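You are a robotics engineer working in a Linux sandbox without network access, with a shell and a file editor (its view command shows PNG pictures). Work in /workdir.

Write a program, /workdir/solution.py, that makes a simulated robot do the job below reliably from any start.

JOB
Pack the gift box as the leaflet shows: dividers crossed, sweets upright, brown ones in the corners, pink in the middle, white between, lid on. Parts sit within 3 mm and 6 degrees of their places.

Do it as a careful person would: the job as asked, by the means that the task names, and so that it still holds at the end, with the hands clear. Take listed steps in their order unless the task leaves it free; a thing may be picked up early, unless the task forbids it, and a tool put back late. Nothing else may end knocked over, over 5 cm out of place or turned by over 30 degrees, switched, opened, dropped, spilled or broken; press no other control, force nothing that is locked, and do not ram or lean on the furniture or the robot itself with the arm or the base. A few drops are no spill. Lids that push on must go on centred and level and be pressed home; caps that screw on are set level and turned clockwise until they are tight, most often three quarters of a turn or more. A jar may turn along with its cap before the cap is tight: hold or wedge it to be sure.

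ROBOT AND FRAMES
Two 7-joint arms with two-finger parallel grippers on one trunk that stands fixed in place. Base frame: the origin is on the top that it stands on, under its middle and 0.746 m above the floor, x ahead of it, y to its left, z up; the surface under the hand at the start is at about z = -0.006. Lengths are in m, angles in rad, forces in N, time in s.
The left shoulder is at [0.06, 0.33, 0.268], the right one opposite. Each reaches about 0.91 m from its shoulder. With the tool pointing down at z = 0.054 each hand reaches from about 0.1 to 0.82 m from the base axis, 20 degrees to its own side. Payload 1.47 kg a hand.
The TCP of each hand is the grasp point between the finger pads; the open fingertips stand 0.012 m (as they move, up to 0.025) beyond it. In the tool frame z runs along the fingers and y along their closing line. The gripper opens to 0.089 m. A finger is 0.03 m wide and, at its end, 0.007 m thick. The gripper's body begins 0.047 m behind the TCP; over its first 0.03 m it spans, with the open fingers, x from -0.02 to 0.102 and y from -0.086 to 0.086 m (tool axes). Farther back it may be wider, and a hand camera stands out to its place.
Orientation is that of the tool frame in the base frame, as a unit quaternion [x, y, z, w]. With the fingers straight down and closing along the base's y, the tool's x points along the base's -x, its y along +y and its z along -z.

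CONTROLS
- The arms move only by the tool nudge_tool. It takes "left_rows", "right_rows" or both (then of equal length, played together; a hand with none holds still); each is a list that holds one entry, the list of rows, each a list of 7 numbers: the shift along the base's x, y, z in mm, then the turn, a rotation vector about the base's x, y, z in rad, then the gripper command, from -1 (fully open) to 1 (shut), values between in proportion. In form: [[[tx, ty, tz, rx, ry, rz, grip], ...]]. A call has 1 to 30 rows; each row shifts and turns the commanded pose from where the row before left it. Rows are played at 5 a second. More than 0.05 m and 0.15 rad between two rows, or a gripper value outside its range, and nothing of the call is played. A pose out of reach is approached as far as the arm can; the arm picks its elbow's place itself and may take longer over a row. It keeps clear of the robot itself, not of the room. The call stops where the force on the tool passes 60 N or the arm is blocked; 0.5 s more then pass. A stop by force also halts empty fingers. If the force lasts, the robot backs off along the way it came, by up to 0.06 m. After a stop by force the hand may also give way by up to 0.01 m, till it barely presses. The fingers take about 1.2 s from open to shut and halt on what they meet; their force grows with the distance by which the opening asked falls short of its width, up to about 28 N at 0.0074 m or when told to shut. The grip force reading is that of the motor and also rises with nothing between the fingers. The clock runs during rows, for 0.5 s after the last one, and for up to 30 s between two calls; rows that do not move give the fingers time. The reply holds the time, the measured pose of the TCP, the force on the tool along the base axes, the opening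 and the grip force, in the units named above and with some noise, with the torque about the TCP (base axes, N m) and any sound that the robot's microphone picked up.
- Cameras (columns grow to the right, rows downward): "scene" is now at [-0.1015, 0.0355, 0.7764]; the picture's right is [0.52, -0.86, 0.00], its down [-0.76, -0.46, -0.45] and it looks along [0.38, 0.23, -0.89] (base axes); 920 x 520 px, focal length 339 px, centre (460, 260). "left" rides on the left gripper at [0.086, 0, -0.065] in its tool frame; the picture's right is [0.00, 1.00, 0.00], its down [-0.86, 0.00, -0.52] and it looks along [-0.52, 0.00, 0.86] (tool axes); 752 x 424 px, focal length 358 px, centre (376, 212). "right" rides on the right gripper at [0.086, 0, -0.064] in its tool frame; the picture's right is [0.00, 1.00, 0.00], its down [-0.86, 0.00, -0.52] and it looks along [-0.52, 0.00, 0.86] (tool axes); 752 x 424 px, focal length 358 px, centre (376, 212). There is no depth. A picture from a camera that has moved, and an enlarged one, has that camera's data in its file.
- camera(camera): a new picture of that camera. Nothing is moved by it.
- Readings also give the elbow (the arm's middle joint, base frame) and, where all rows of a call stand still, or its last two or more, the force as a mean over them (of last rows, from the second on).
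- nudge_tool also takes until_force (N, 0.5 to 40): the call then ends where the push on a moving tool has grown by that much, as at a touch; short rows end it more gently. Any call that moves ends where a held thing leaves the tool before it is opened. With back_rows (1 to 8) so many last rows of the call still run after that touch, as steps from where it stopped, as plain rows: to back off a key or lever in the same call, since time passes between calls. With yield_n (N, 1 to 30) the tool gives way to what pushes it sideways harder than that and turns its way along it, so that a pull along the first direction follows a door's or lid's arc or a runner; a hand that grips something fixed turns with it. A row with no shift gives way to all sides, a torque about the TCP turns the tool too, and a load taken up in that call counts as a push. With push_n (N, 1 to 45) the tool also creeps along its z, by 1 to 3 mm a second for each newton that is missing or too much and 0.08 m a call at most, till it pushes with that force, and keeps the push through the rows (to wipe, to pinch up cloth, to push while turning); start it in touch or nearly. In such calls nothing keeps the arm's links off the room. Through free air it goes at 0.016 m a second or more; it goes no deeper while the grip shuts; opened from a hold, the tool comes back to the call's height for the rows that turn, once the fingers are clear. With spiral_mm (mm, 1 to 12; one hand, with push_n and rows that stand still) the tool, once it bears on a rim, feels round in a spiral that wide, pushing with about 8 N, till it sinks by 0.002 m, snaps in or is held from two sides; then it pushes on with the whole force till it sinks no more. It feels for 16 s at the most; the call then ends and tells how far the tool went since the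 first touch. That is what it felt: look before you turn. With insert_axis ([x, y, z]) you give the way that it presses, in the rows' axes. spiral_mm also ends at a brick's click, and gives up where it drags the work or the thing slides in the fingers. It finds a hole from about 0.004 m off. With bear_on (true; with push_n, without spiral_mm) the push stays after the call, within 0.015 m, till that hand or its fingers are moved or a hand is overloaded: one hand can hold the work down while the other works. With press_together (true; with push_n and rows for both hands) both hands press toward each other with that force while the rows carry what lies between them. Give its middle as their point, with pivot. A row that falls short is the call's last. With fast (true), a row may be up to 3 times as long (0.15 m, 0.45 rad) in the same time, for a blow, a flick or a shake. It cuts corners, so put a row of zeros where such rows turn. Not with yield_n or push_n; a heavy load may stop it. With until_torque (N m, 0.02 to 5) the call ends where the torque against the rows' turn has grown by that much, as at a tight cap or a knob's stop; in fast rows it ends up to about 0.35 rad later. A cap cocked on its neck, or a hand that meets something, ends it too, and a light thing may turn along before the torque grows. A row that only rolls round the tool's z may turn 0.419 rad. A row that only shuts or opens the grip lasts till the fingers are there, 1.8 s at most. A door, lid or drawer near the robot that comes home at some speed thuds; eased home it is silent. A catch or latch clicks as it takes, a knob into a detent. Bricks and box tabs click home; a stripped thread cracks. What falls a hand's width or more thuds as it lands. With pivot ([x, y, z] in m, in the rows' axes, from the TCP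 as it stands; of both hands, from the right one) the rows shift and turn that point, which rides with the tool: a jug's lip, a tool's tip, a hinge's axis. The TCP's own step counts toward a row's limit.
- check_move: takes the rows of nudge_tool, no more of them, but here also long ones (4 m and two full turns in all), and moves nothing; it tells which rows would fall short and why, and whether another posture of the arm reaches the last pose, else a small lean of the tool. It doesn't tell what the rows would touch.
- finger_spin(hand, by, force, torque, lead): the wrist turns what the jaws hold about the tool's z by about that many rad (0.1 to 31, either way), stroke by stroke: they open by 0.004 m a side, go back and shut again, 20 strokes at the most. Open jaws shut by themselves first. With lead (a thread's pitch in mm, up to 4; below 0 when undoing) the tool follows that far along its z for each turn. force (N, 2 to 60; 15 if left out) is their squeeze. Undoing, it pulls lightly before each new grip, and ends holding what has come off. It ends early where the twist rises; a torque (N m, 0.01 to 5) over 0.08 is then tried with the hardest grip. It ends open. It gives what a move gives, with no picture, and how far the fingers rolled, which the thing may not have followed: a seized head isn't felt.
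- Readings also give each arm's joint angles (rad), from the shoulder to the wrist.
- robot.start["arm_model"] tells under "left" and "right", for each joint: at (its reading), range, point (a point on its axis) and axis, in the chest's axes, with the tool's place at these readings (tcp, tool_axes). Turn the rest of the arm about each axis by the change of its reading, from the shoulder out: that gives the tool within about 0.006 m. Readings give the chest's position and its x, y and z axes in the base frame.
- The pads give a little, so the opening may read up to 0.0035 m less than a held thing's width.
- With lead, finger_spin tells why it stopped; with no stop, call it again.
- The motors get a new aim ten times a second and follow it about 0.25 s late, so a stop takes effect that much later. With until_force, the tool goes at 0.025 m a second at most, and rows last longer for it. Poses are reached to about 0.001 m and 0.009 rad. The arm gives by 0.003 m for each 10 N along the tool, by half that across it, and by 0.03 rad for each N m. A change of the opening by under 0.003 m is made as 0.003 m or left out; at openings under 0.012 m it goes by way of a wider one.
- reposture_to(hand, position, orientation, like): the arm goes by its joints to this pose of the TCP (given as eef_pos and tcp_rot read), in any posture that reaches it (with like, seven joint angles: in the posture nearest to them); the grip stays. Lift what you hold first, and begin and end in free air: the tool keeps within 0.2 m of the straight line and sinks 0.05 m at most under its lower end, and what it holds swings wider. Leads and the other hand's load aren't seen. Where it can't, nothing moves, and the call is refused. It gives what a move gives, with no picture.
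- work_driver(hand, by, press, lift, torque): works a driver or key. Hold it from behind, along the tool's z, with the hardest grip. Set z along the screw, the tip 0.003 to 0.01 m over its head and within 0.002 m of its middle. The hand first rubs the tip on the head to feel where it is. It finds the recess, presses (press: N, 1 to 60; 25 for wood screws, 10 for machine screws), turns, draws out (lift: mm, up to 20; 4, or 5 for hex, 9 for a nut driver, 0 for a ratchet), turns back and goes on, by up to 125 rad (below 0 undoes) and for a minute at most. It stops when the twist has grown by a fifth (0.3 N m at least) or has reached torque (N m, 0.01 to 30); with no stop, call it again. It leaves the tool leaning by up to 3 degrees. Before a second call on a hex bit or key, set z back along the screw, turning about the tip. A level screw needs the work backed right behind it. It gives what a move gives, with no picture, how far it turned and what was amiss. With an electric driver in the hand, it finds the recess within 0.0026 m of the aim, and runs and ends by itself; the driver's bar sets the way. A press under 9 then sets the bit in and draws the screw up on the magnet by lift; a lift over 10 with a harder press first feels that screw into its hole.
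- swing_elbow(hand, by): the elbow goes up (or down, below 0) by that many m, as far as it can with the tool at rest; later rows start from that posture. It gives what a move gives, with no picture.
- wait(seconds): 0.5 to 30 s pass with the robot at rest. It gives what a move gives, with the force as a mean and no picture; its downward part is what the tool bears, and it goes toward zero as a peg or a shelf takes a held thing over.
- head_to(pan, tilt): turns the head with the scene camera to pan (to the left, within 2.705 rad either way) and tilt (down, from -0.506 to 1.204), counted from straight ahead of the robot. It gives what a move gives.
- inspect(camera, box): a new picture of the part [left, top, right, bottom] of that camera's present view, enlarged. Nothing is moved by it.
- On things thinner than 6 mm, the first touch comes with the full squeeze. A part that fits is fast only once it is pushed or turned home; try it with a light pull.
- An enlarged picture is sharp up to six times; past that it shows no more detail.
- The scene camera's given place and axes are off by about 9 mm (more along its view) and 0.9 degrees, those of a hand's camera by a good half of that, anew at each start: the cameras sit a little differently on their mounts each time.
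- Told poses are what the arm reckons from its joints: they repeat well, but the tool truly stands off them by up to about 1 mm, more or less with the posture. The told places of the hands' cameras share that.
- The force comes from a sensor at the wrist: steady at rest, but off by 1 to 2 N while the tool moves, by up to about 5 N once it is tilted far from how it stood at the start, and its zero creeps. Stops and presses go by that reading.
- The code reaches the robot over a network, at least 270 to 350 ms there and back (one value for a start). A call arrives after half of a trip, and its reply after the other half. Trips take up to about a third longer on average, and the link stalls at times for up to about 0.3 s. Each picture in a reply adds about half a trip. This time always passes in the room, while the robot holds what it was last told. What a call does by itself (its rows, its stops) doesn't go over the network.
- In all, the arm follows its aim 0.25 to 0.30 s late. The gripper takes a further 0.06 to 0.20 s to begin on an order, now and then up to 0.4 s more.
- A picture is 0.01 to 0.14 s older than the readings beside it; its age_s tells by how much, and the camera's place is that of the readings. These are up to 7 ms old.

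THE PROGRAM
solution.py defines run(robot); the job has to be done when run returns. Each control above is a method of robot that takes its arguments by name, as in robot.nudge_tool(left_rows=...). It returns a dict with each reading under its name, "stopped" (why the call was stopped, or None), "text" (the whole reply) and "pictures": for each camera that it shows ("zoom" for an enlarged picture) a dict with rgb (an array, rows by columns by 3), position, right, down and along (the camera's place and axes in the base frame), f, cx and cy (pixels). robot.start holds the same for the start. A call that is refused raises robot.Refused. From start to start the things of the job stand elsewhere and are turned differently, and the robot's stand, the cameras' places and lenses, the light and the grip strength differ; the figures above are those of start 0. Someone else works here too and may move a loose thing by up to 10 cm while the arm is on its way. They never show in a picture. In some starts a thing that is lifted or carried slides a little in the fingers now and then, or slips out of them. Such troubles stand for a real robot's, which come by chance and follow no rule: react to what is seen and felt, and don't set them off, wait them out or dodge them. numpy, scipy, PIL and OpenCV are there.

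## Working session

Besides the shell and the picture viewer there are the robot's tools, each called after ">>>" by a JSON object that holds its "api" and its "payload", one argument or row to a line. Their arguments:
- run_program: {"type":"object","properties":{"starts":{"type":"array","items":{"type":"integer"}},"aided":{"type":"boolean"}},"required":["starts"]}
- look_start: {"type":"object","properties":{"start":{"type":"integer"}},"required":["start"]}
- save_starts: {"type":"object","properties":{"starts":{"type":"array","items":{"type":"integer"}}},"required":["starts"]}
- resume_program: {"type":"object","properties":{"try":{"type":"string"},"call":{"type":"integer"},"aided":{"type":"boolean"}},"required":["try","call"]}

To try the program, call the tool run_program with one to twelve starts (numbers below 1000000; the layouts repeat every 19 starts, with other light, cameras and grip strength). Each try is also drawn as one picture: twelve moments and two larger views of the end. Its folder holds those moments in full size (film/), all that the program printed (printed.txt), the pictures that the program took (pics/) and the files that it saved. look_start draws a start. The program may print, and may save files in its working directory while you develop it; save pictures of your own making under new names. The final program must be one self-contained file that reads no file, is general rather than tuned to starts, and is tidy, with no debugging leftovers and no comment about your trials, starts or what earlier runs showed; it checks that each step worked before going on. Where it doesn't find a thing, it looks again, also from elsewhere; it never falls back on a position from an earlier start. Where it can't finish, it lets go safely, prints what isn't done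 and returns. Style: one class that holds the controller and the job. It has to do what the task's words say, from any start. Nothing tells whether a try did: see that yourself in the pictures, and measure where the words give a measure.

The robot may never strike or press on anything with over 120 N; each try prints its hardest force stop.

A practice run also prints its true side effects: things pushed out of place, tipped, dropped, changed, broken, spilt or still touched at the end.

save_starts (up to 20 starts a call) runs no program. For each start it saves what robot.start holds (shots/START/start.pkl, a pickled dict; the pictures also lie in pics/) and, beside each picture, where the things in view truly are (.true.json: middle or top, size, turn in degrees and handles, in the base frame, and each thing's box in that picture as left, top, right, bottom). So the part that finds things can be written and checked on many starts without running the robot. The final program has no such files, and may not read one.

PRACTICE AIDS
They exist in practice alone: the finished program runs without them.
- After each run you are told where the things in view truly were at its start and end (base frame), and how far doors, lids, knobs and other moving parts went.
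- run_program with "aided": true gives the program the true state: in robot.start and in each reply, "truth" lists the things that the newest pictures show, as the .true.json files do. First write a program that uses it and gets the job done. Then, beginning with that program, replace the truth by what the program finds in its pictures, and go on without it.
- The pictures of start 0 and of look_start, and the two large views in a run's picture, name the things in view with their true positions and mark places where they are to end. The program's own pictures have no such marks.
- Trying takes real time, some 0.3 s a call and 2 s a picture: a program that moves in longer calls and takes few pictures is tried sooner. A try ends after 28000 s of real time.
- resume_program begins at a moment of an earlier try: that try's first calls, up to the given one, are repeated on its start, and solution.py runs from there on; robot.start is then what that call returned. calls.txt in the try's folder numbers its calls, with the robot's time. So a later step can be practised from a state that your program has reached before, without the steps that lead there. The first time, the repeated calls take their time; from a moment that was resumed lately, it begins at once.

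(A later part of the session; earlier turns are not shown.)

```bash
cd /workdir && wc -l dev/vision.py dev/job.py && cat dev/vision.py
```

```text
  649 dev/vision.py
  764 dev/job.py
 1413 total
"""Packs the gift box: crossed dividers, nine sweets by colour, then the lid.

A thing's pose is [x, y, z, yaw, pitch, roll] in the base frame. Things are found by
matching templates in top views and measured by fitting their outlines to edges.
"""
from collections import Counter
from functools import cache
from itertools import product
from types import SimpleNamespace

import cv2
import numpy as np
from numpy.lib.stride_tricks import sliding_window_view
from scipy.ndimage import gaussian_filter1d
from scipy.optimize import least_squares
from scipy.spatial.transform import Rotation

MM = 0.001
QUARTER = np.pi / 2

# The box and the lid are measured from the middle of their foot.
BOX_OUTER, BOX_INNER, BOX_TOP, BOX_FLOOR = 75 * MM, 71.8 * MM, 39.5 * MM, 4 * MM
CELL = 48 * MM
LID_HALF, LID_TOP, RIBBON_HALF, BOW_WIDTH = 79 * MM, 20.5 * MM, 9 * MM, 37.6 * MM
# A divider is measured from its middle, a sweet from the middle of its ball.
DIVIDER_HALF = np.array([71, 1, 11]) * MM
DIVIDER_IN_RACK = 17 * MM
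BALL, CUP_RIM, CUP_FOOT = 14.6 * MM, 16 * MM, 11.3 * MM
RIM_BELOW, FOOT_BELOW = 1.8 * MM, 16.6 * MM
TRAY_FLOOR = 4.3 * MM


# ---------------------------------------------------------------- geometry

def turned(yaw, pitch=0.0, roll=0.0):
    return Rotation.from_euler("ZYX", [yaw, pitch, roll]).as_matrix()


def placed(pose, points):
    """Points of a thing's own frame in the base frame."""
    return pose[:3] + np.asarray(points) @ turned(*pose[3:]).T


def within(pose, points):
    """Points of the base frame in a thing's own frame."""
    return (np.asarray(points) - pose[:3]) @ turned(*pose[3:])


def pose_of(x=0.0, y=0.0, z=0.0, yaw=0.0, pitch=0.0, roll=0.0):
    return np.array([x, y, z, yaw, pitch, roll], float)


def joined(*poses):
    """The last pose in the frame that the first is given in; each is given in the one before."""
    place, turn = np.zeros(3), np.eye(3)
    for pose in poses:
        place, turn = place + turn @ pose[:3], turn @ turned(*pose[3:])
    return np.r_[place, Rotation.from_matrix(turn).as_euler("ZYX")]


def inverse(pose):
    return np.r_[within(pose, np.zeros(3)), Rotation.from_matrix(turned(*pose[3:]).T).as_euler("ZYX")]


def raised(pose, by):
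    return pose + pose_of(z=by)


def wrapped(angle, period=2 * np.pi):
    return (angle + period / 2) % period - period / 2


def unit(vectors):
    return vectors / (np.linalg.norm(vectors, axis=-1, keepdims=True) + 1e-12)


def apart(a, b):
    return float(np.hypot(a[0] - b[0], a[1] - b[1]))


def project(view, points, lens=None):
    """Pixels of points. A lens holds the camera's shift, turn and focal length error."""
    lens = view.lens if lens is None else lens
    local = ((points - view.origin) @ view.axes - lens[:3]) @ cv2.Rodrigues(lens[3:6])[0]
    depth = np.maximum(local[..., 2:], 1e-3)
    return local[..., :2] / depth * view.focal * (1 + lens[6]) + view.centre


def eye(view):
    return view.origin + view.axes @ view.lens[:3]


def seen_from(pose, view):
    """The same view, with its camera given in a pose's frame."""
    moved = {"origin": within(pose, view.origin), "axes": turned(*pose[3:]).T @ view.axes}
    return SimpleNamespace(**{**vars(view), **moved})


def in_sight(view, pixels):
    """Which pixels lie within the picture and are not hidden by the fingers."""
    column, row = np.moveaxis(pixels.round().clip(0, np.array(view.clear.shape[::-1]) - 1).astype(int), -1, 0)
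    return view.clear[row, column] > 0


def hide_fingers(view, hand, opening):
    """Marks what the fingers of the hand that carries the camera hide."""
    shortfall = np.interp(opening / MM, [30, 45, 60, 89], [0, 1.5, 4, 13])
    for way, (half, thickness, start) in product((-1, 1), ((16.5, 8, 1), (11, 16, 8), (12, 22, 32))):
        corners = product((-half, half), way * (opening / MM / 2 + np.array([-0.5, thickness])),
                          shortfall + np.array([start, 65]))
        pixels = project(view, placed(hand, np.array(list(corners)) * MM))
        cv2.fillConvexPoly(view.clear, cv2.convexHull(pixels.round().astype(np.int32)), 0)


# ---------------------------------------------------------------- colours

def make_view(picture, lens):
    """A picture with its camera, balanced so that the bright greys come out as 1."""
    rgb = np.asarray(picture["rgb"], np.float32)
    some = rgb[::4, ::4].reshape(-1, 3) + 1
    some = some[some.sum(1) >= np.percentile(some.sum(1), 40)]
    some = some[some.min(1) >= np.median(some.min(1))]
    axes = np.array([picture["right"], picture["down"], picture["along"]], float).T
    return SimpleNamespace(
        rgb=rgb / np.median(some, axis=0), lens=lens, focal=picture["f"],
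        clear=np.pad(np.ones(np.array(rgb.shape[:2]) - 4, np.uint8), 2),
        origin=np.array(picture["position"], float),
        axes=Rotation.from_matrix(axes).as_matrix(),
        centre=np.array([picture["cx"], picture["cy"]]) - 0.5)


def balanced_like(wide, close):
    """An enlarged view, in the colours that the same things have in the whole view."""
    corner = (wide.centre - close.centre * wide.focal / close.focal).round().clip(0).astype(int)
    height, width = (np.array(close.clear.shape) * wide.focal / close.focal).astype(int)
    close.rgb *= wide.rgb[corner[1]:, corner[0]:][:height, :width].mean((0, 1)) / close.rgb.mean((0, 1))
    return close


def sample(image, pixels):
    pixels = pixels.astype(np.float32)
    return cv2.remap(image, pixels[..., 0], pixels[..., 1], cv2.INTER_LINEAR,
                     borderMode=cv2.BORDER_REPLICATE)


def ramp(value, zero, one):
    return np.clip((value - zero) / (one - zero), 0, 1)


def lightness(rgb):
    return (rgb[..., 0] + rgb[..., 1]) / 2


def yellowness(rgb):
    return 1.5 * rgb[..., 1] - rgb[..., 2] - 0.5 * rgb[..., 0]


def navy(rgb):
    light = lightness(rgb)
    return ramp((rgb[..., 2] - light) / (rgb[..., 2] + 0.05), 0.08, 0.25) * ramp(light, 0.75, 0.55)


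def gold(rgb):
    return ramp(yellowness(rgb) / (np.minimum(rgb[..., 1], 0.8) + 0.08), 0.13, 0.25)


def pink(rgb):
    red = (rgb[..., 0] - rgb[..., 1]) / (rgb[..., 0] + 0.3)
    return ramp(red, 0.17, 0.27) * ramp(rgb[..., 2] / (rgb[..., 1] + 0.01), 0.85, 1.0)


def brown(rgb):
    red, green, blue = np.moveaxis(np.log(rgb + 0.03), -1, 0)
    reddish = ramp(red + 0.4 * blue - 1.4 * green, 0.03, 0.11)
    return reddish * ramp(rgb[..., 1], 0.5, 0.4) * (1 - navy(rgb)) * (1 - pink(rgb))


def white(rgb):
    return ramp(rgb.max(-1) / (rgb.min(-1) + 0.01), 1.45, 1.2) * ramp(rgb[..., 1], 0.3, 0.55)


def flecked(rgb):
    """Where a picture shows the sprinkles of a ball, and not plain faces or the pleats of a cup."""
    corners = cv2.cornerMinEigenVal(cv2.GaussianBlur(np.log(lightness(rgb) + 0.4), (0, 0), 0.8), 5)
    return cv2.medianBlur((255 * ramp(np.sqrt(corners.clip(0)), 0.007, 0.013)).astype(np.uint8), 13) / 255


# ---------------------------------------------------------------- outlines
# An outline holds, for each sample: the point, the way along the edge and the way out.

def edge(start, end, outward, count):
    start, end = np.asarray(start, float), np.asarray(end, float)
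    points = np.linspace(start, end, count)
    return np.stack(np.broadcast_arrays(points, unit(end - start), np.asarray(outward, float)), 1)


def seen_edge(start, end, body, viewer, count):
    """An edge whose way out leads, as the viewer sees it, away from the point `body`."""
    start, end = np.asarray(start, float), np.asarray(end, float)
    across = unit(np.cross(end - start, start - viewer))
    return edge(start, end, across * np.sign(across @ (start - body)), count)


def on_four_sides(side_outline, viewer):
    turns = [turned(k * QUARTER) for k in range(4)]
    return np.concatenate([part @ turn.T for turn in turns for part in side_outline(viewer @ turn)])


def box_outline(viewer):
    def line(half, z, way):
        return edge([half, -0.93 * half, z], [half, 0.93 * half, z], [way, 0, 0], 28)

    def side(viewer):
        return [line(BOX_OUTER, 0 if viewer[0] > BOX_OUTER else BOX_TOP, 1),
                line(BOX_INNER, BOX_TOP - 1.2 * MM if viewer[0] > BOX_INNER else BOX_FLOOR, -1)]
    return on_four_sides(side, viewer)


def lid_outline(viewer):
    def side(viewer):
        z = 0.5 * MM if viewer[0] > LID_HALF else LID_TOP
        for way in (-1, 1):
            yield edge([LID_HALF, way * 13 * MM, z], [LID_HALF, way * 75 * MM, z], [1, 0, 0], 14)
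            yield edge([30 * MM, way * RIBBON_HALF, LID_TOP], [75 * MM, way * RIBBON_HALF, LID_TOP],
                       [0, -way, 0], 8)
    return on_four_sides(side, viewer)


def divider_outline(viewer):
    """The edges between a face that looks at the viewer and one that looks away, and the top corners."""
    parts = []
    for along, count in ((0, 30), (1, 3), (2, 6)):
        first, second = [axis for axis in range(3) if axis != along]
        for a, b in ((-1, -1), (-1, 1), (1, -1), (1, 1)):
            facing = a * viewer[first] > DIVIDER_HALF[first], b * viewer[second] > DIVIDER_HALF[second]
            if facing[0] != facing[1] or (along == 1 and facing[1]):
                ends = np.zeros((2, 3))
                ends[:, first], ends[:, second] = a, b
                ends[:, along] = np.array([-1, 1]) * (1 - 2.2 / count)
                parts.append(seen_edge(*(ends * DIVIDER_HALF), np.zeros(3), viewer, count))
    return np.concatenate(parts)


def round_outline(viewer, points_for):
    """The outline of a sweet, whose points follow from the normals that graze its ball."""
    sight = unit(viewer)
    first = unit(np.cross(sight, [0.31, 0.95, 0.02]))
    angles = np.linspace(0, 2 * np.pi, 60, endpoint=False)[:, None]
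    outward = np.cos(angles) * first + np.sin(angles) * np.cross(sight, first)
    grazing = unit(outward + sight * BALL / np.linalg.norm(viewer))
    return np.stack([points_for(grazing, unit(grazing * [1, 1, 0])), np.cross(sight, outward), outward], 1)


def hull_outline(viewer):
    """The hull of a sweet's ball and its paper cup."""
    def points_for(grazing, level):
        options = np.array([BALL * grazing, CUP_RIM * level - [0, 0, RIM_BELOW],
                            CUP_FOOT * level - [0, 0, FOOT_BELOW]])
        return options[(options * grazing).sum(2).argmax(0), np.arange(len(level))]
    return round_outline(viewer, points_for)


def ball_outline(viewer):
    """What the paper cup leaves to be seen of a sweet's ball."""
    def points_for(grazing, level):
        covered = BALL * grazing[:, 2:] < -RIM_BELOW
        return np.where(covered, BALL * level - [0, 0, RIM_BELOW], BALL * grazing)
    return round_outline(viewer, points_for)


def finger_outline(opening):
    """The fingertips, from the middle of their ends, with the camera toward -x."""
    parts = []
    for way in (-1, 1):
        scale, pad = np.array([1, way, 1]) * MM, [0, way * opening / 2, 0]
        for start, end, outward in (([-15.4, 2.9, 2.6], [-15.4, 5.7, 2.6], [-1, 0, 0]),
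                                    ([-15.4, 7, 4.5], [-15.4, 7, 14], [0, way, 0]),
                                    ([-11, -0.45, 3.2], [11, -0.45, 3.2], [0, -way, 0])):
            parts.append(edge(start * scale + pad, end * scale + pad, outward, 10))
    return np.concatenate(parts)


# A contrast rates how much each place along a line across the outline looks like its edge.

def navy_contrast(slope, inner):
    cool = ramp(inner[..., 0] / (inner[..., 2] + 0.02), 1.35, 1.1) * ramp(lightness(inner), 0.75, 0.55)
    return (2 * slope[..., 0] - 1.2 * slope[..., 2]) * cool


def gold_contrast(slope, inner):
    return -2.5 * yellowness(slope) * ramp(gold(inner), 0.0, 0.3)


def black_contrast(slope, inner):
    return lightness(slope) * ramp(lightness(inner), 0.55, 0.35)


def brown_contrast(slope, inner):
    return np.maximum(slope @ [-4, 0, 4], slope @ [-3.2, 8, -3.2]) * ramp(brown(inner), 0.0, 0.5)


def white_contrast(slope, inner):
    return np.maximum(-lightness(slope), 0.5 * lightness(slope)) * ramp(lightness(inner), 0.25, 0.45)


def pink_contrast(slope, inner):
    return (2 * slope[..., 1] - 1.5 * slope[..., 0] - 0.5 * slope[..., 2]) * 1.5 * ramp(pink(inner), 0.0, 0.3)


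BOX = SimpleNamespace(outline=box_outline, contrast=navy_contrast)
LID = SimpleNamespace(outline=lid_outline, contrast=navy_contrast)
DIVIDER = SimpleNamespace(outline=divider_outline, contrast=gold_contrast)
SWEETS = {"brown": SimpleNamespace(outline=hull_outline, contrast=brown_contrast, colour=brown, distinct=0.15),
          "white": SimpleNamespace(outline=ball_outline, contrast=white_contrast, colour=white, distinct=0.15),
          "pink": SimpleNamespace(outline=ball_outline, contrast=pink_contrast, colour=pink, distinct=0.9)}


# ---------------------------------------------------------------- fitting

def match(view, model, pose, reach):
    """Finds the edges of the picture that lie within `reach` of a thing's outline."""
    local = model.outline(within(pose, eye(view)))
    pixels, ahead, beyond = (project(view, placed(pose, local[:, 0] + step * MM))
                             for step in (0, local[:, 1], local[:, 2]))
    along = unit(ahead - pixels)
    normal = along[:, ::-1] * [-1, 1]
    normal *= np.sign(((beyond - pixels) * normal).sum(1))[:, None]
    scale = view.focal / np.linalg.norm(pose[:3] - eye(view))
    span = max(2.0, reach * scale)
    steps = np.arange(-np.ceil(span) - 3, np.ceil(span) + 3.1, 0.5)
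    lines = pixels[:, None] + steps[:, None] * normal[:, None]
    profile = np.mean([sample(view.rgb, lines + k * along[:, None]) for k in (-1.5, -0.5, 0.5, 1.5)], 0)
    slope = gaussian_filter1d(profile, 1.8, axis=1, order=1) * 2
    inner = np.roll(gaussian_filter1d(profile, 1.5, axis=1), 4, axis=1)
    strength = model.contrast(slope, inner)
    peaks = (strength >= np.roll(strength, 1, 1)) & (strength > np.roll(strength, -1, 1))
    nearness = (abs(steps) <= span) * (1 - 0.5 * (steps / span) ** 2)
    rated = strength * peaks * nearness * in_sight(view, lines)
    best = rated.argmax(1).clip(1, len(steps) - 2)
    before, top, after = (strength[np.arange(len(best)), best + k] for k in (-1, 0, 1))
    offset = steps[best] + 0.25 * (before - after) / np.minimum(before - 2 * top + after, -1e-9)
    found = rated.max(1) > 0.015
    return SimpleNamespace(
        view=view, points=local[found, 0], normal=normal[found], offset=offset[found], span=span,
        pixels=(pixels + offset[:, None] * normal)[found], scale=scale,
        shown=int(in_sight(view, pixels).sum()), total=len(local))


def misses(edges, pose, lens=None):
    """How far the matched edges lie from the outline, in units of their usual scatter."""
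    pixels = project(edges.view, placed(pose, edges.points), lens)
    return ((pixels - edges.pixels) * edges.normal).sum(1) / (edges.span / 4)


def solve(residuals, guess, prior, spread, robust=True):
    """Robust least squares, drawn toward the prior. A spread of zero holds a value fixed."""
< truncated lines 361-364 >
...alues = prior.copy()
        values[free] += steps * spread[free]
        return values

    def terms(steps):
        errors = residuals(full(steps))
        return np.r_[np.sign(errors) * np.sqrt(np.log1p(errors ** 2)) if robust else errors, steps]
    start = (guess - prior)[free] / spread[free]
    return full(least_squares(terms, start, max_nfev=12, ftol=1e-4).x)


def fit(views, model, prior, spread, reach=6 * MM):
    """The pose that fits the views best, and the share of the outline that bears it out."""
    prior, spread = np.array(prior, float), np.array(spread, float)
    pose = prior
    for share in (1, 0.6, 0.3, 0.15, 0.1):
        matches = [match(view, model, pose, max(reach * share, 1.2 * MM)) for view in views]
        pose = solve(lambda p: np.concatenate([misses(m, p) for m in matches]), pose, prior, spread)
    return pose, min(support(view, model, pose) for view in views)


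def best_fit(view, model, guesses, spread, reach):
    return max((fit([view], model, guess, spread, reach) for guess in guesses), key=lambda result: result[1])


def support(view, model, pose):
    edges = match(view, model, pose, 1.2 * MM)
    close = abs(edges.offset) < max(1.0, 0.8 * MM * edges.scale)
    return close.sum() / max(edges.shown, 0.6 * edges.total)


def fit_lens(views, box, fingers, opening):
    """A hand camera's errors, the box's pose and whether the views agree. The last shows the fingers."""
    jaws = SimpleNamespace(outline=lambda viewer: finger_outline(opening), contrast=black_contrast)
    prior = np.r_[np.zeros(7), box]
    spread = np.r_[[5 * MM] * 3, [0.012] * 3, 0.015, 0.02, 0.02, 0.02, 0.1, 0, 0]
    values = prior
    poses = [fit([view], BOX, box, [0.01, 0.01, 0.01, 0.03, 0.01, 0.01])[0] for view in views]
    shifts = np.array(list(product((-10, -5, 0, 5, 10), (-10, -5, 0, 5, 10), (-10, 0, 10)))) * MM
    guesses = [fingers + pose_of(*shift) for shift in shifts @ views[-1].axes.T]
    tips, _ = best_fit(views[-1], jaws, guesses, [10 * MM] * 3 + [0.012, 0, 0], 4 * MM)
    for reach in (1.2 * MM, 1.2 * MM, 0.6 * MM):
        matches = [match(view, BOX, pose, reach) for view, pose in zip(views, poses)]
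        held = match(views[-1], jaws, tips, reach)
        values = solve(lambda v: np.concatenate([misses(m, v[7:], v[:7]) for m in matches]
                                                + [misses(held, fingers, v[:7])]),
                       values, prior, spread, robust=values is not prior)
        poses, tips = [values[7:]] * len(views), fingers
        for view in views:
            view.lens = values[:7]
    agreed = all(support(view, BOX, values[7:]) > 0.5 for view in views) and support(views[-1], jaws, fingers) > 0.8
    return values[:7], values[7:], agreed


# ---------------------------------------------------------------- searching

def top_view(view, area, z, step):
    """The picture laid onto the level plane at height z, and where it covers that."""
    xs, ys = (np.arange(area[k] - area[2], area[k] + area[2], step) for k in (0, 1))
    points = np.stack(np.broadcast_arrays(xs[:, None], ys[None, :], z), -1)
    pixels = project(view, points)
    blur = 0.4 * step * view.focal / np.linalg.norm(eye(view) - [area[0], area[1], z])
    rgb = sample(cv2.GaussianBlur(view.rgb, (0, 0), max(blur, 0.5)), pixels)
    return SimpleNamespace(rgb=rgb, covered=in_sight(view, pixels), points=points)


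def summits(score, count, radius, least):
    """Indices of the highest places of a map that lie at least `radius` cells apart."""
    score = score.astype(np.float32)
    for _ in range(count):
        row, column = np.unravel_index(score.argmax(), score.shape)
        if score[row, column] < least:
            return
        yield row, column
        cv2.circle(score, (int(column), int(row)), int(radius), -1.0, -1)


def scan(view, area, z, colour, template, yaws, count, step=2 * MM):
    """Poses where a template, given as weighted regions, best matches a colour's map."""
    top = top_view(view, area, z, step)
    image = (colour(top.rgb) * top.covered).astype(np.float32)
    ticks = np.arange(-round(0.13 / step), round(0.13 / step) + 1) * step
    scores = []
    for yaw in yaws:
        x = np.cos(yaw) * ticks[:, None] + np.sin(yaw) * ticks[None, :]
        y = np.cos(yaw) * ticks[None, :] - np.sin(yaw) * ticks[:, None]
        kernel = sum(weight * region / region.sum() for weight, region in template(abs(x) / MM, abs(y) / MM))
        scores.append(cv2.filter2D(image, -1, kernel.astype(np.float32), borderType=cv2.BORDER_CONSTANT))
    best = np.argmax(scores, axis=0)
    return [np.r_[top.points[at], yaws[best[at]], 0, 0]
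            for at in summits(np.max(scores, axis=0), count, 0.028 / step, 0.15)]


def box_template(x, y):
    ring = np.maximum(x, y)
    return ((1, (ring > 70) & (ring < 75)), (-0.6, (ring > 77) & (ring < 86)), (-0.8, ring < 50))


def lid_template(x, y):
    ring, cross = np.maximum(x, y), np.minimum(x, y)
    return ((1, (ring < 78) & (cross > 11)), (-0.5, (ring > 81) & (ring < 91)), (-0.7, (ring < 78) & (cross < 8)))


def divider_template(x, y):
    return ((1, (x < 70) & (y < 1.5)), (-0.8, (x < 70) & (y > 5) & (y < 9)), (-0.4, (x > 74) & (x < 88) & (y < 4)))


TABLE_AREA = (0.3, 0.12, 0.6)
LEVEL = [0.02, 0.02, 0.008, 0.2, 0, 0]
SLIDING = [0.02, 0.02, 0, 0.2, 0, 0]


def find_square(view, area, table, model):
    """The pose of the box or the lid in the area (x, y, half width), or None."""
    template, height = (box_template, BOX_TOP) if model is BOX else (lid_template, LID_TOP)
    yaws = np.arange(0, QUARTER, np.radians(5))
    for z in (table, table - 12 * MM, table + 12 * MM):
        for guess in scan(view, area, z + height, navy, template, yaws, 3):
            pose, _ = fit([view], model, np.r_[guess[:2], z, guess[3:]], LEVEL, 10 * MM)
            pose, share = fit([view], model, pose, LEVEL, 3 * MM)
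            if share > 0.45:
                return pose
    return None


def slid_to_gold(view, pose):
    """A divider's pose, slid along its length until its top edge covers the most gold."""
    ticks = np.arange(-151, 152) * MM
    pixels = project(view, placed(pose, np.outer(ticks, [1, 0, 0]) + [0, 0, DIVIDER_HALF[2] - 0.5 * MM]))
    rgb = sample(view.rgb, pixels[None])[0]
    votes = (2 * ramp(gold(rgb), 0, 0.6) - 1) * (in_sight(view, pixels) & (lightness(rgb) > 0.3))
    sums = np.convolve(votes, np.ones(143), "valid")
    return joined(pose, pose_of(np.median(ticks[71:-71][sums > sums.max() - 0.5])))


def slid_to_corners(view, pose, reach):
    """A divider's pose, slid along its length until the gold drops off most at its corners."""
    shifts = np.arange(-reach, reach, 0.1 * MM)
    score = 0
    for end, level in product((-1, 1), (-1, 1)):
        corners = DIVIDER_HALF * [end, 0, level * 0.97] + np.outer(shifts, [1, 0, 0])
        pixels = project(view, placed(pose, [corners + [way * end * 0.5 * MM, 0, 0] for way in (-1, 1)]))
        inside, outside = yellowness(sample(view.rgb, pixels)).clip(0)
        score += np.sqrt((inside - outside).clip(0.01)) * in_sight(view, pixels[1, len(shifts) // 2])
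    return joined(pose, pose_of(shifts[np.argmax(gaussian_filter1d(score, 3) - abs(shifts))]))


def find_dividers(view, area, z, spread):
    """The poses of the dividers that stand in the area with their middle at about z."""
    found = []
    yaws = np.arange(0, np.pi, np.radians(2))
    for guess in scan(view, area, z + 8 * MM, gold, divider_template, yaws, 10, 1.5 * MM):
        guess[2] = z
        guess[[0, 1, 3]] = fit([view], DIVIDER, guess, SLIDING, 8 * MM)[0][[0, 1, 3]]
        pose, _ = fit([view], DIVIDER, slid_to_gold(view, guess), spread, 4 * MM)
        pose, share = fit([view], DIVIDER, slid_to_corners(view, pose, 5 * MM), spread, 1.2 * MM)
        beside = [[x, y, -DIVIDER_HALF[2]] for x in np.linspace(-0.06, 0.06, 13) for y in (-0.025, 0.025)]
        if share > 0.6 and navy(sample(view.rgb, project(view, placed(pose, [beside])))).mean() < 0.25:
            found.append((share, pose))
    kept = []
    for share, pose in sorted(found, key=lambda item: -item[0]):
        if all(abs(within(other, pose[:3])[1]) > 0.012 or apart(other, pose) > 0.12 for other in kept):
            kept.append(pose)
    return kept


def notch_depth(view, pose):
    """How plainly a divider's top edge is broken where the slots belong."""
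    def colours(xs):
        points = [[[way * x * MM, 0, DIVIDER_HALF[2] - down * MM] for x in xs for down in (0, 0.5, 1)]
                  for way in (-1, 1)]
        return np.log(sample(view.rgb, project(view, placed(pose, points))).mean(1) + 0.05)
    plain = colours((16, 18, 30, 32))
    return max(np.linalg.norm(colours((x - 0.7, x, x + 0.7)) - plain, axis=1).mean() for x in (22.5, 24, 25.5))


def sweet_kind(view, pose):
    """'pink', 'white' or 'brown' by the colour of the ball's cap, or None."""
    cap = unit(unit(within(pose, eye(view))) + [0, 0, 0.6])
    grid = np.mgrid[-1:1:5j, -1:1:5j, -1:1:5j].reshape(3, -1).T
    rgb = sample(view.rgb, project(view, placed(pose, BALL * unit(cap + 0.4 * grid)))[None])[0]
    plain = (1 - gold(rgb)) * (1 - navy(rgb)) * (1 - pink(rgb))
    shares = {"pink": pink(rgb).mean(),
              "white": (plain * (lightness(rgb) > 0.5)).mean(),
              "brown": (plain * brown(rgb) * (rgb[:, 0] > 1.08 * rgb[:, 1])).mean()}
    kind = max(shares, key=shares.get)
    return kind if shares[kind] > 0.5 else None


def find_sweets(view, area, z, count=14):
    """(kind, pose, support) of the upright sweets in the area with their middle at about z."""
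    step = 1.5 * MM
    top = top_view(view, area, z, step)
    image = cv2.GaussianBlur(np.log(top.rgb + 0.15), (0, 0), 0.7)
    slopes = np.gradient(image, axis=(0, 1))
    score = np.zeros(image.shape[:2], np.float32)
    angles = np.linspace(0, 2 * np.pi, 20, endpoint=False)
    for cos, sin in zip(np.cos(angles), np.sin(angles)):
        across = np.linalg.norm(cos * slopes[0] + sin * slopes[1], axis=2)
        along = np.linalg.norm(cos * slopes[1] - sin * slopes[0], axis=2)
        rim = ramp(across - 1.5 * along, 0.02, 0.15) * top.covered
        score += np.max([np.roll(rim, (-round(r * cos), -round(r * sin)), (0, 1))
                         for r in np.array([14.5, 16, 17.5, 19]) * MM / step], axis=0) / len(angles)
    found = []
    for at in summits(score, count, 0.025 / step, 0.5):
        guess = np.r_[top.points[at], 0, 0, 0]
        kind = sweet_kind(view, guess)
        if kind is None:
            continue
        pose, share = fit([view], SWEETS[kind], guess, [0.01, 0.01, 0.001, 0, 0, 0], 4 * MM)
        if share > 0.5:
            found.append(SimpleNamespace(kind=kind, pose=pose, share=share))
    return sorted(found, key=lambda sweet: -sweet.share)


# ---------------------------------------------------------------- sweets that may have fallen

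GRAIN = 1.5 * MM
# The ways a sweet may lie, with its axis spread evenly from straight up to straight down.
LIES = [pose_of(yaw=wrapped(2.4 * k), pitch=np.arccos(up)) for k, up in enumerate(np.linspace(1, -1, 300))]
AXES = np.array([placed(lie, [0, 0, 1]) for lie in LIES])
# A sweet does not stay half tipped unless it leans on something.
LIE_ODDS = np.array([0.04 if lie[4] < 0.26 else -0.12 * (lie[4] < 1.19) for lie in LIES])


@cache
def sweet_drawings():
    """Where a sweet that is seen from above shows its ball and where its cup, for each lie."""
    def rings(*sizes):
        return [[radius * np.cos(a), radius * np.sin(a), z] for radius, z in sizes for a in np.arange(0, 6.3, 0.2)]

    parts = [rings(*((BALL * np.cos(a), BALL * np.sin(a)) for a in np.arange(-0.1, 1.6, 0.2))),
             rings((CUP_RIM, -RIM_BELOW), (CUP_FOOT, -FOOT_BELOW))]
    drawings = []
    for lie in LIES:
        image = np.zeros((145, 145, 2), np.float32)
        for part in (1, 0) if lie[4] < QUARTER else (0, 1):
            points = placed(lie, parts[part])
            pixels = 72 + 5 * points[:, 1::-1] / GRAIN / (1 - points[:, 2:] / 0.16)
            cv2.fillConvexPoly(image, cv2.convexHull(pixels.round().astype(np.int32)), (1 - part, part))
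        drawings.append(cv2.resize(image, (29, 29), interpolation=cv2.INTER_AREA))
    return np.reshape(drawings, (len(LIES), -1, 2)).T.copy()


def likeness(view, centres):
    """How well an enlarged view bears out a sweet, for each kind, centre and lie."""
    middle = centres.mean(0)
    sight = eye(view) - middle
    facing = pose_of(*middle, np.arctan2(sight[1], sight[0]), np.arccos(unit(sight)[2]))
    grid = np.stack(np.mgrid[-137.5:138, -137.5:138, :1], -1)[:, :, 0]
    pixels = project(view, placed(facing, grid * GRAIN / 4))
    rgb = sample(cv2.GaussianBlur(view.rgb, (0, 0), 1.0), pixels)
    rough, rgb = flecked(rgb), cv2.blur(rgb, (3, 3))

    def rated(fitting, drawings):
        votes = cv2.resize((2 * fitting - 1) * in_sight(view, pixels), (69, 69), interpolation=cv2.INTER_AREA)
        return sliding_window_view(votes.astype(np.float32), (29, 29)).reshape(41 * 41, -1) @ drawings

    balls, cups = sweet_drawings()
    scores = np.array([rated(model.colour(rgb) * (rough + model.distinct * (1 - rough)), balls)
                       for model in SWEETS.values()])
    scores += rated(brown(rgb) * (1 - 0.4 * rough), cups)
    local = within(facing, centres)
    shifts = (local[:, :2] / (1 - local[:, 2:] / np.linalg.norm(sight)) / GRAIN).round().clip(-20, 20)
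    lies = (AXES @ turned(*facing[3:]) @ AXES.T).argmax(1)
    return scores[:, :, lies][:, (shifts.astype(int) + 20) @ [41, 1]] / (balls + cups)[:, 0].sum()


def recognise(views, spot):
    """The kind and the pose of the sweet that the first of some enlarged views shows at a spot, or None."""
    ray = eye(views[0]) - spot[:3]
    steps = np.mgrid[-12:13:1.5, -12:13:1.5, -8:27:1.5].reshape(3, -1).T * MM
    centres = spot[:3] + steps * [1, 1, 0] + steps[:, 2:] * ray / ray[2]
    scores = np.mean([likeness(view, centres) for view in views], axis=0) + LIE_ODDS
    kind, centre, lie = np.unravel_index(scores.argmax(), scores.shape)
    sweet = SimpleNamespace(kind=list(SWEETS)[kind], pose=LIES[lie] + pose_of(*centres[centre]),
                            upright=LIES[lie][4] < 0.75, share=scores.max())
    if sweet.upright:
        sweet.pose, _ = fit(views, SWEETS[sweet.kind], pose_of(*centres[centre]), [3 * MM] * 3 + [0] * 3, 3 * MM)
    return sweet if sweet.share > 0.2 else None


def sweet_spots(view, area, z):
    """Where in the area there seem to be sweets, upright or not."""
    spots = [sweet.pose for sweet in find_sweets(view, area, z, 24)]
    top = top_view(view, area, z, 2 * MM)
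    colour = ((brown(top.rgb) + pink(top.rgb)) * top.covered).astype(np.float32)
    blobs = cv2.GaussianBlur(colour, (0, 0), 3.5) - 0.7 * cv2.GaussianBlur(colour, (0, 0), 12)
    others = [pose_of(*top.points[at]) for at in summits(blobs, 16, 12, 0.35)]
    return spots + [other for other in others if all(apart(other, spot) > 0.018 for spot in spots)]
```

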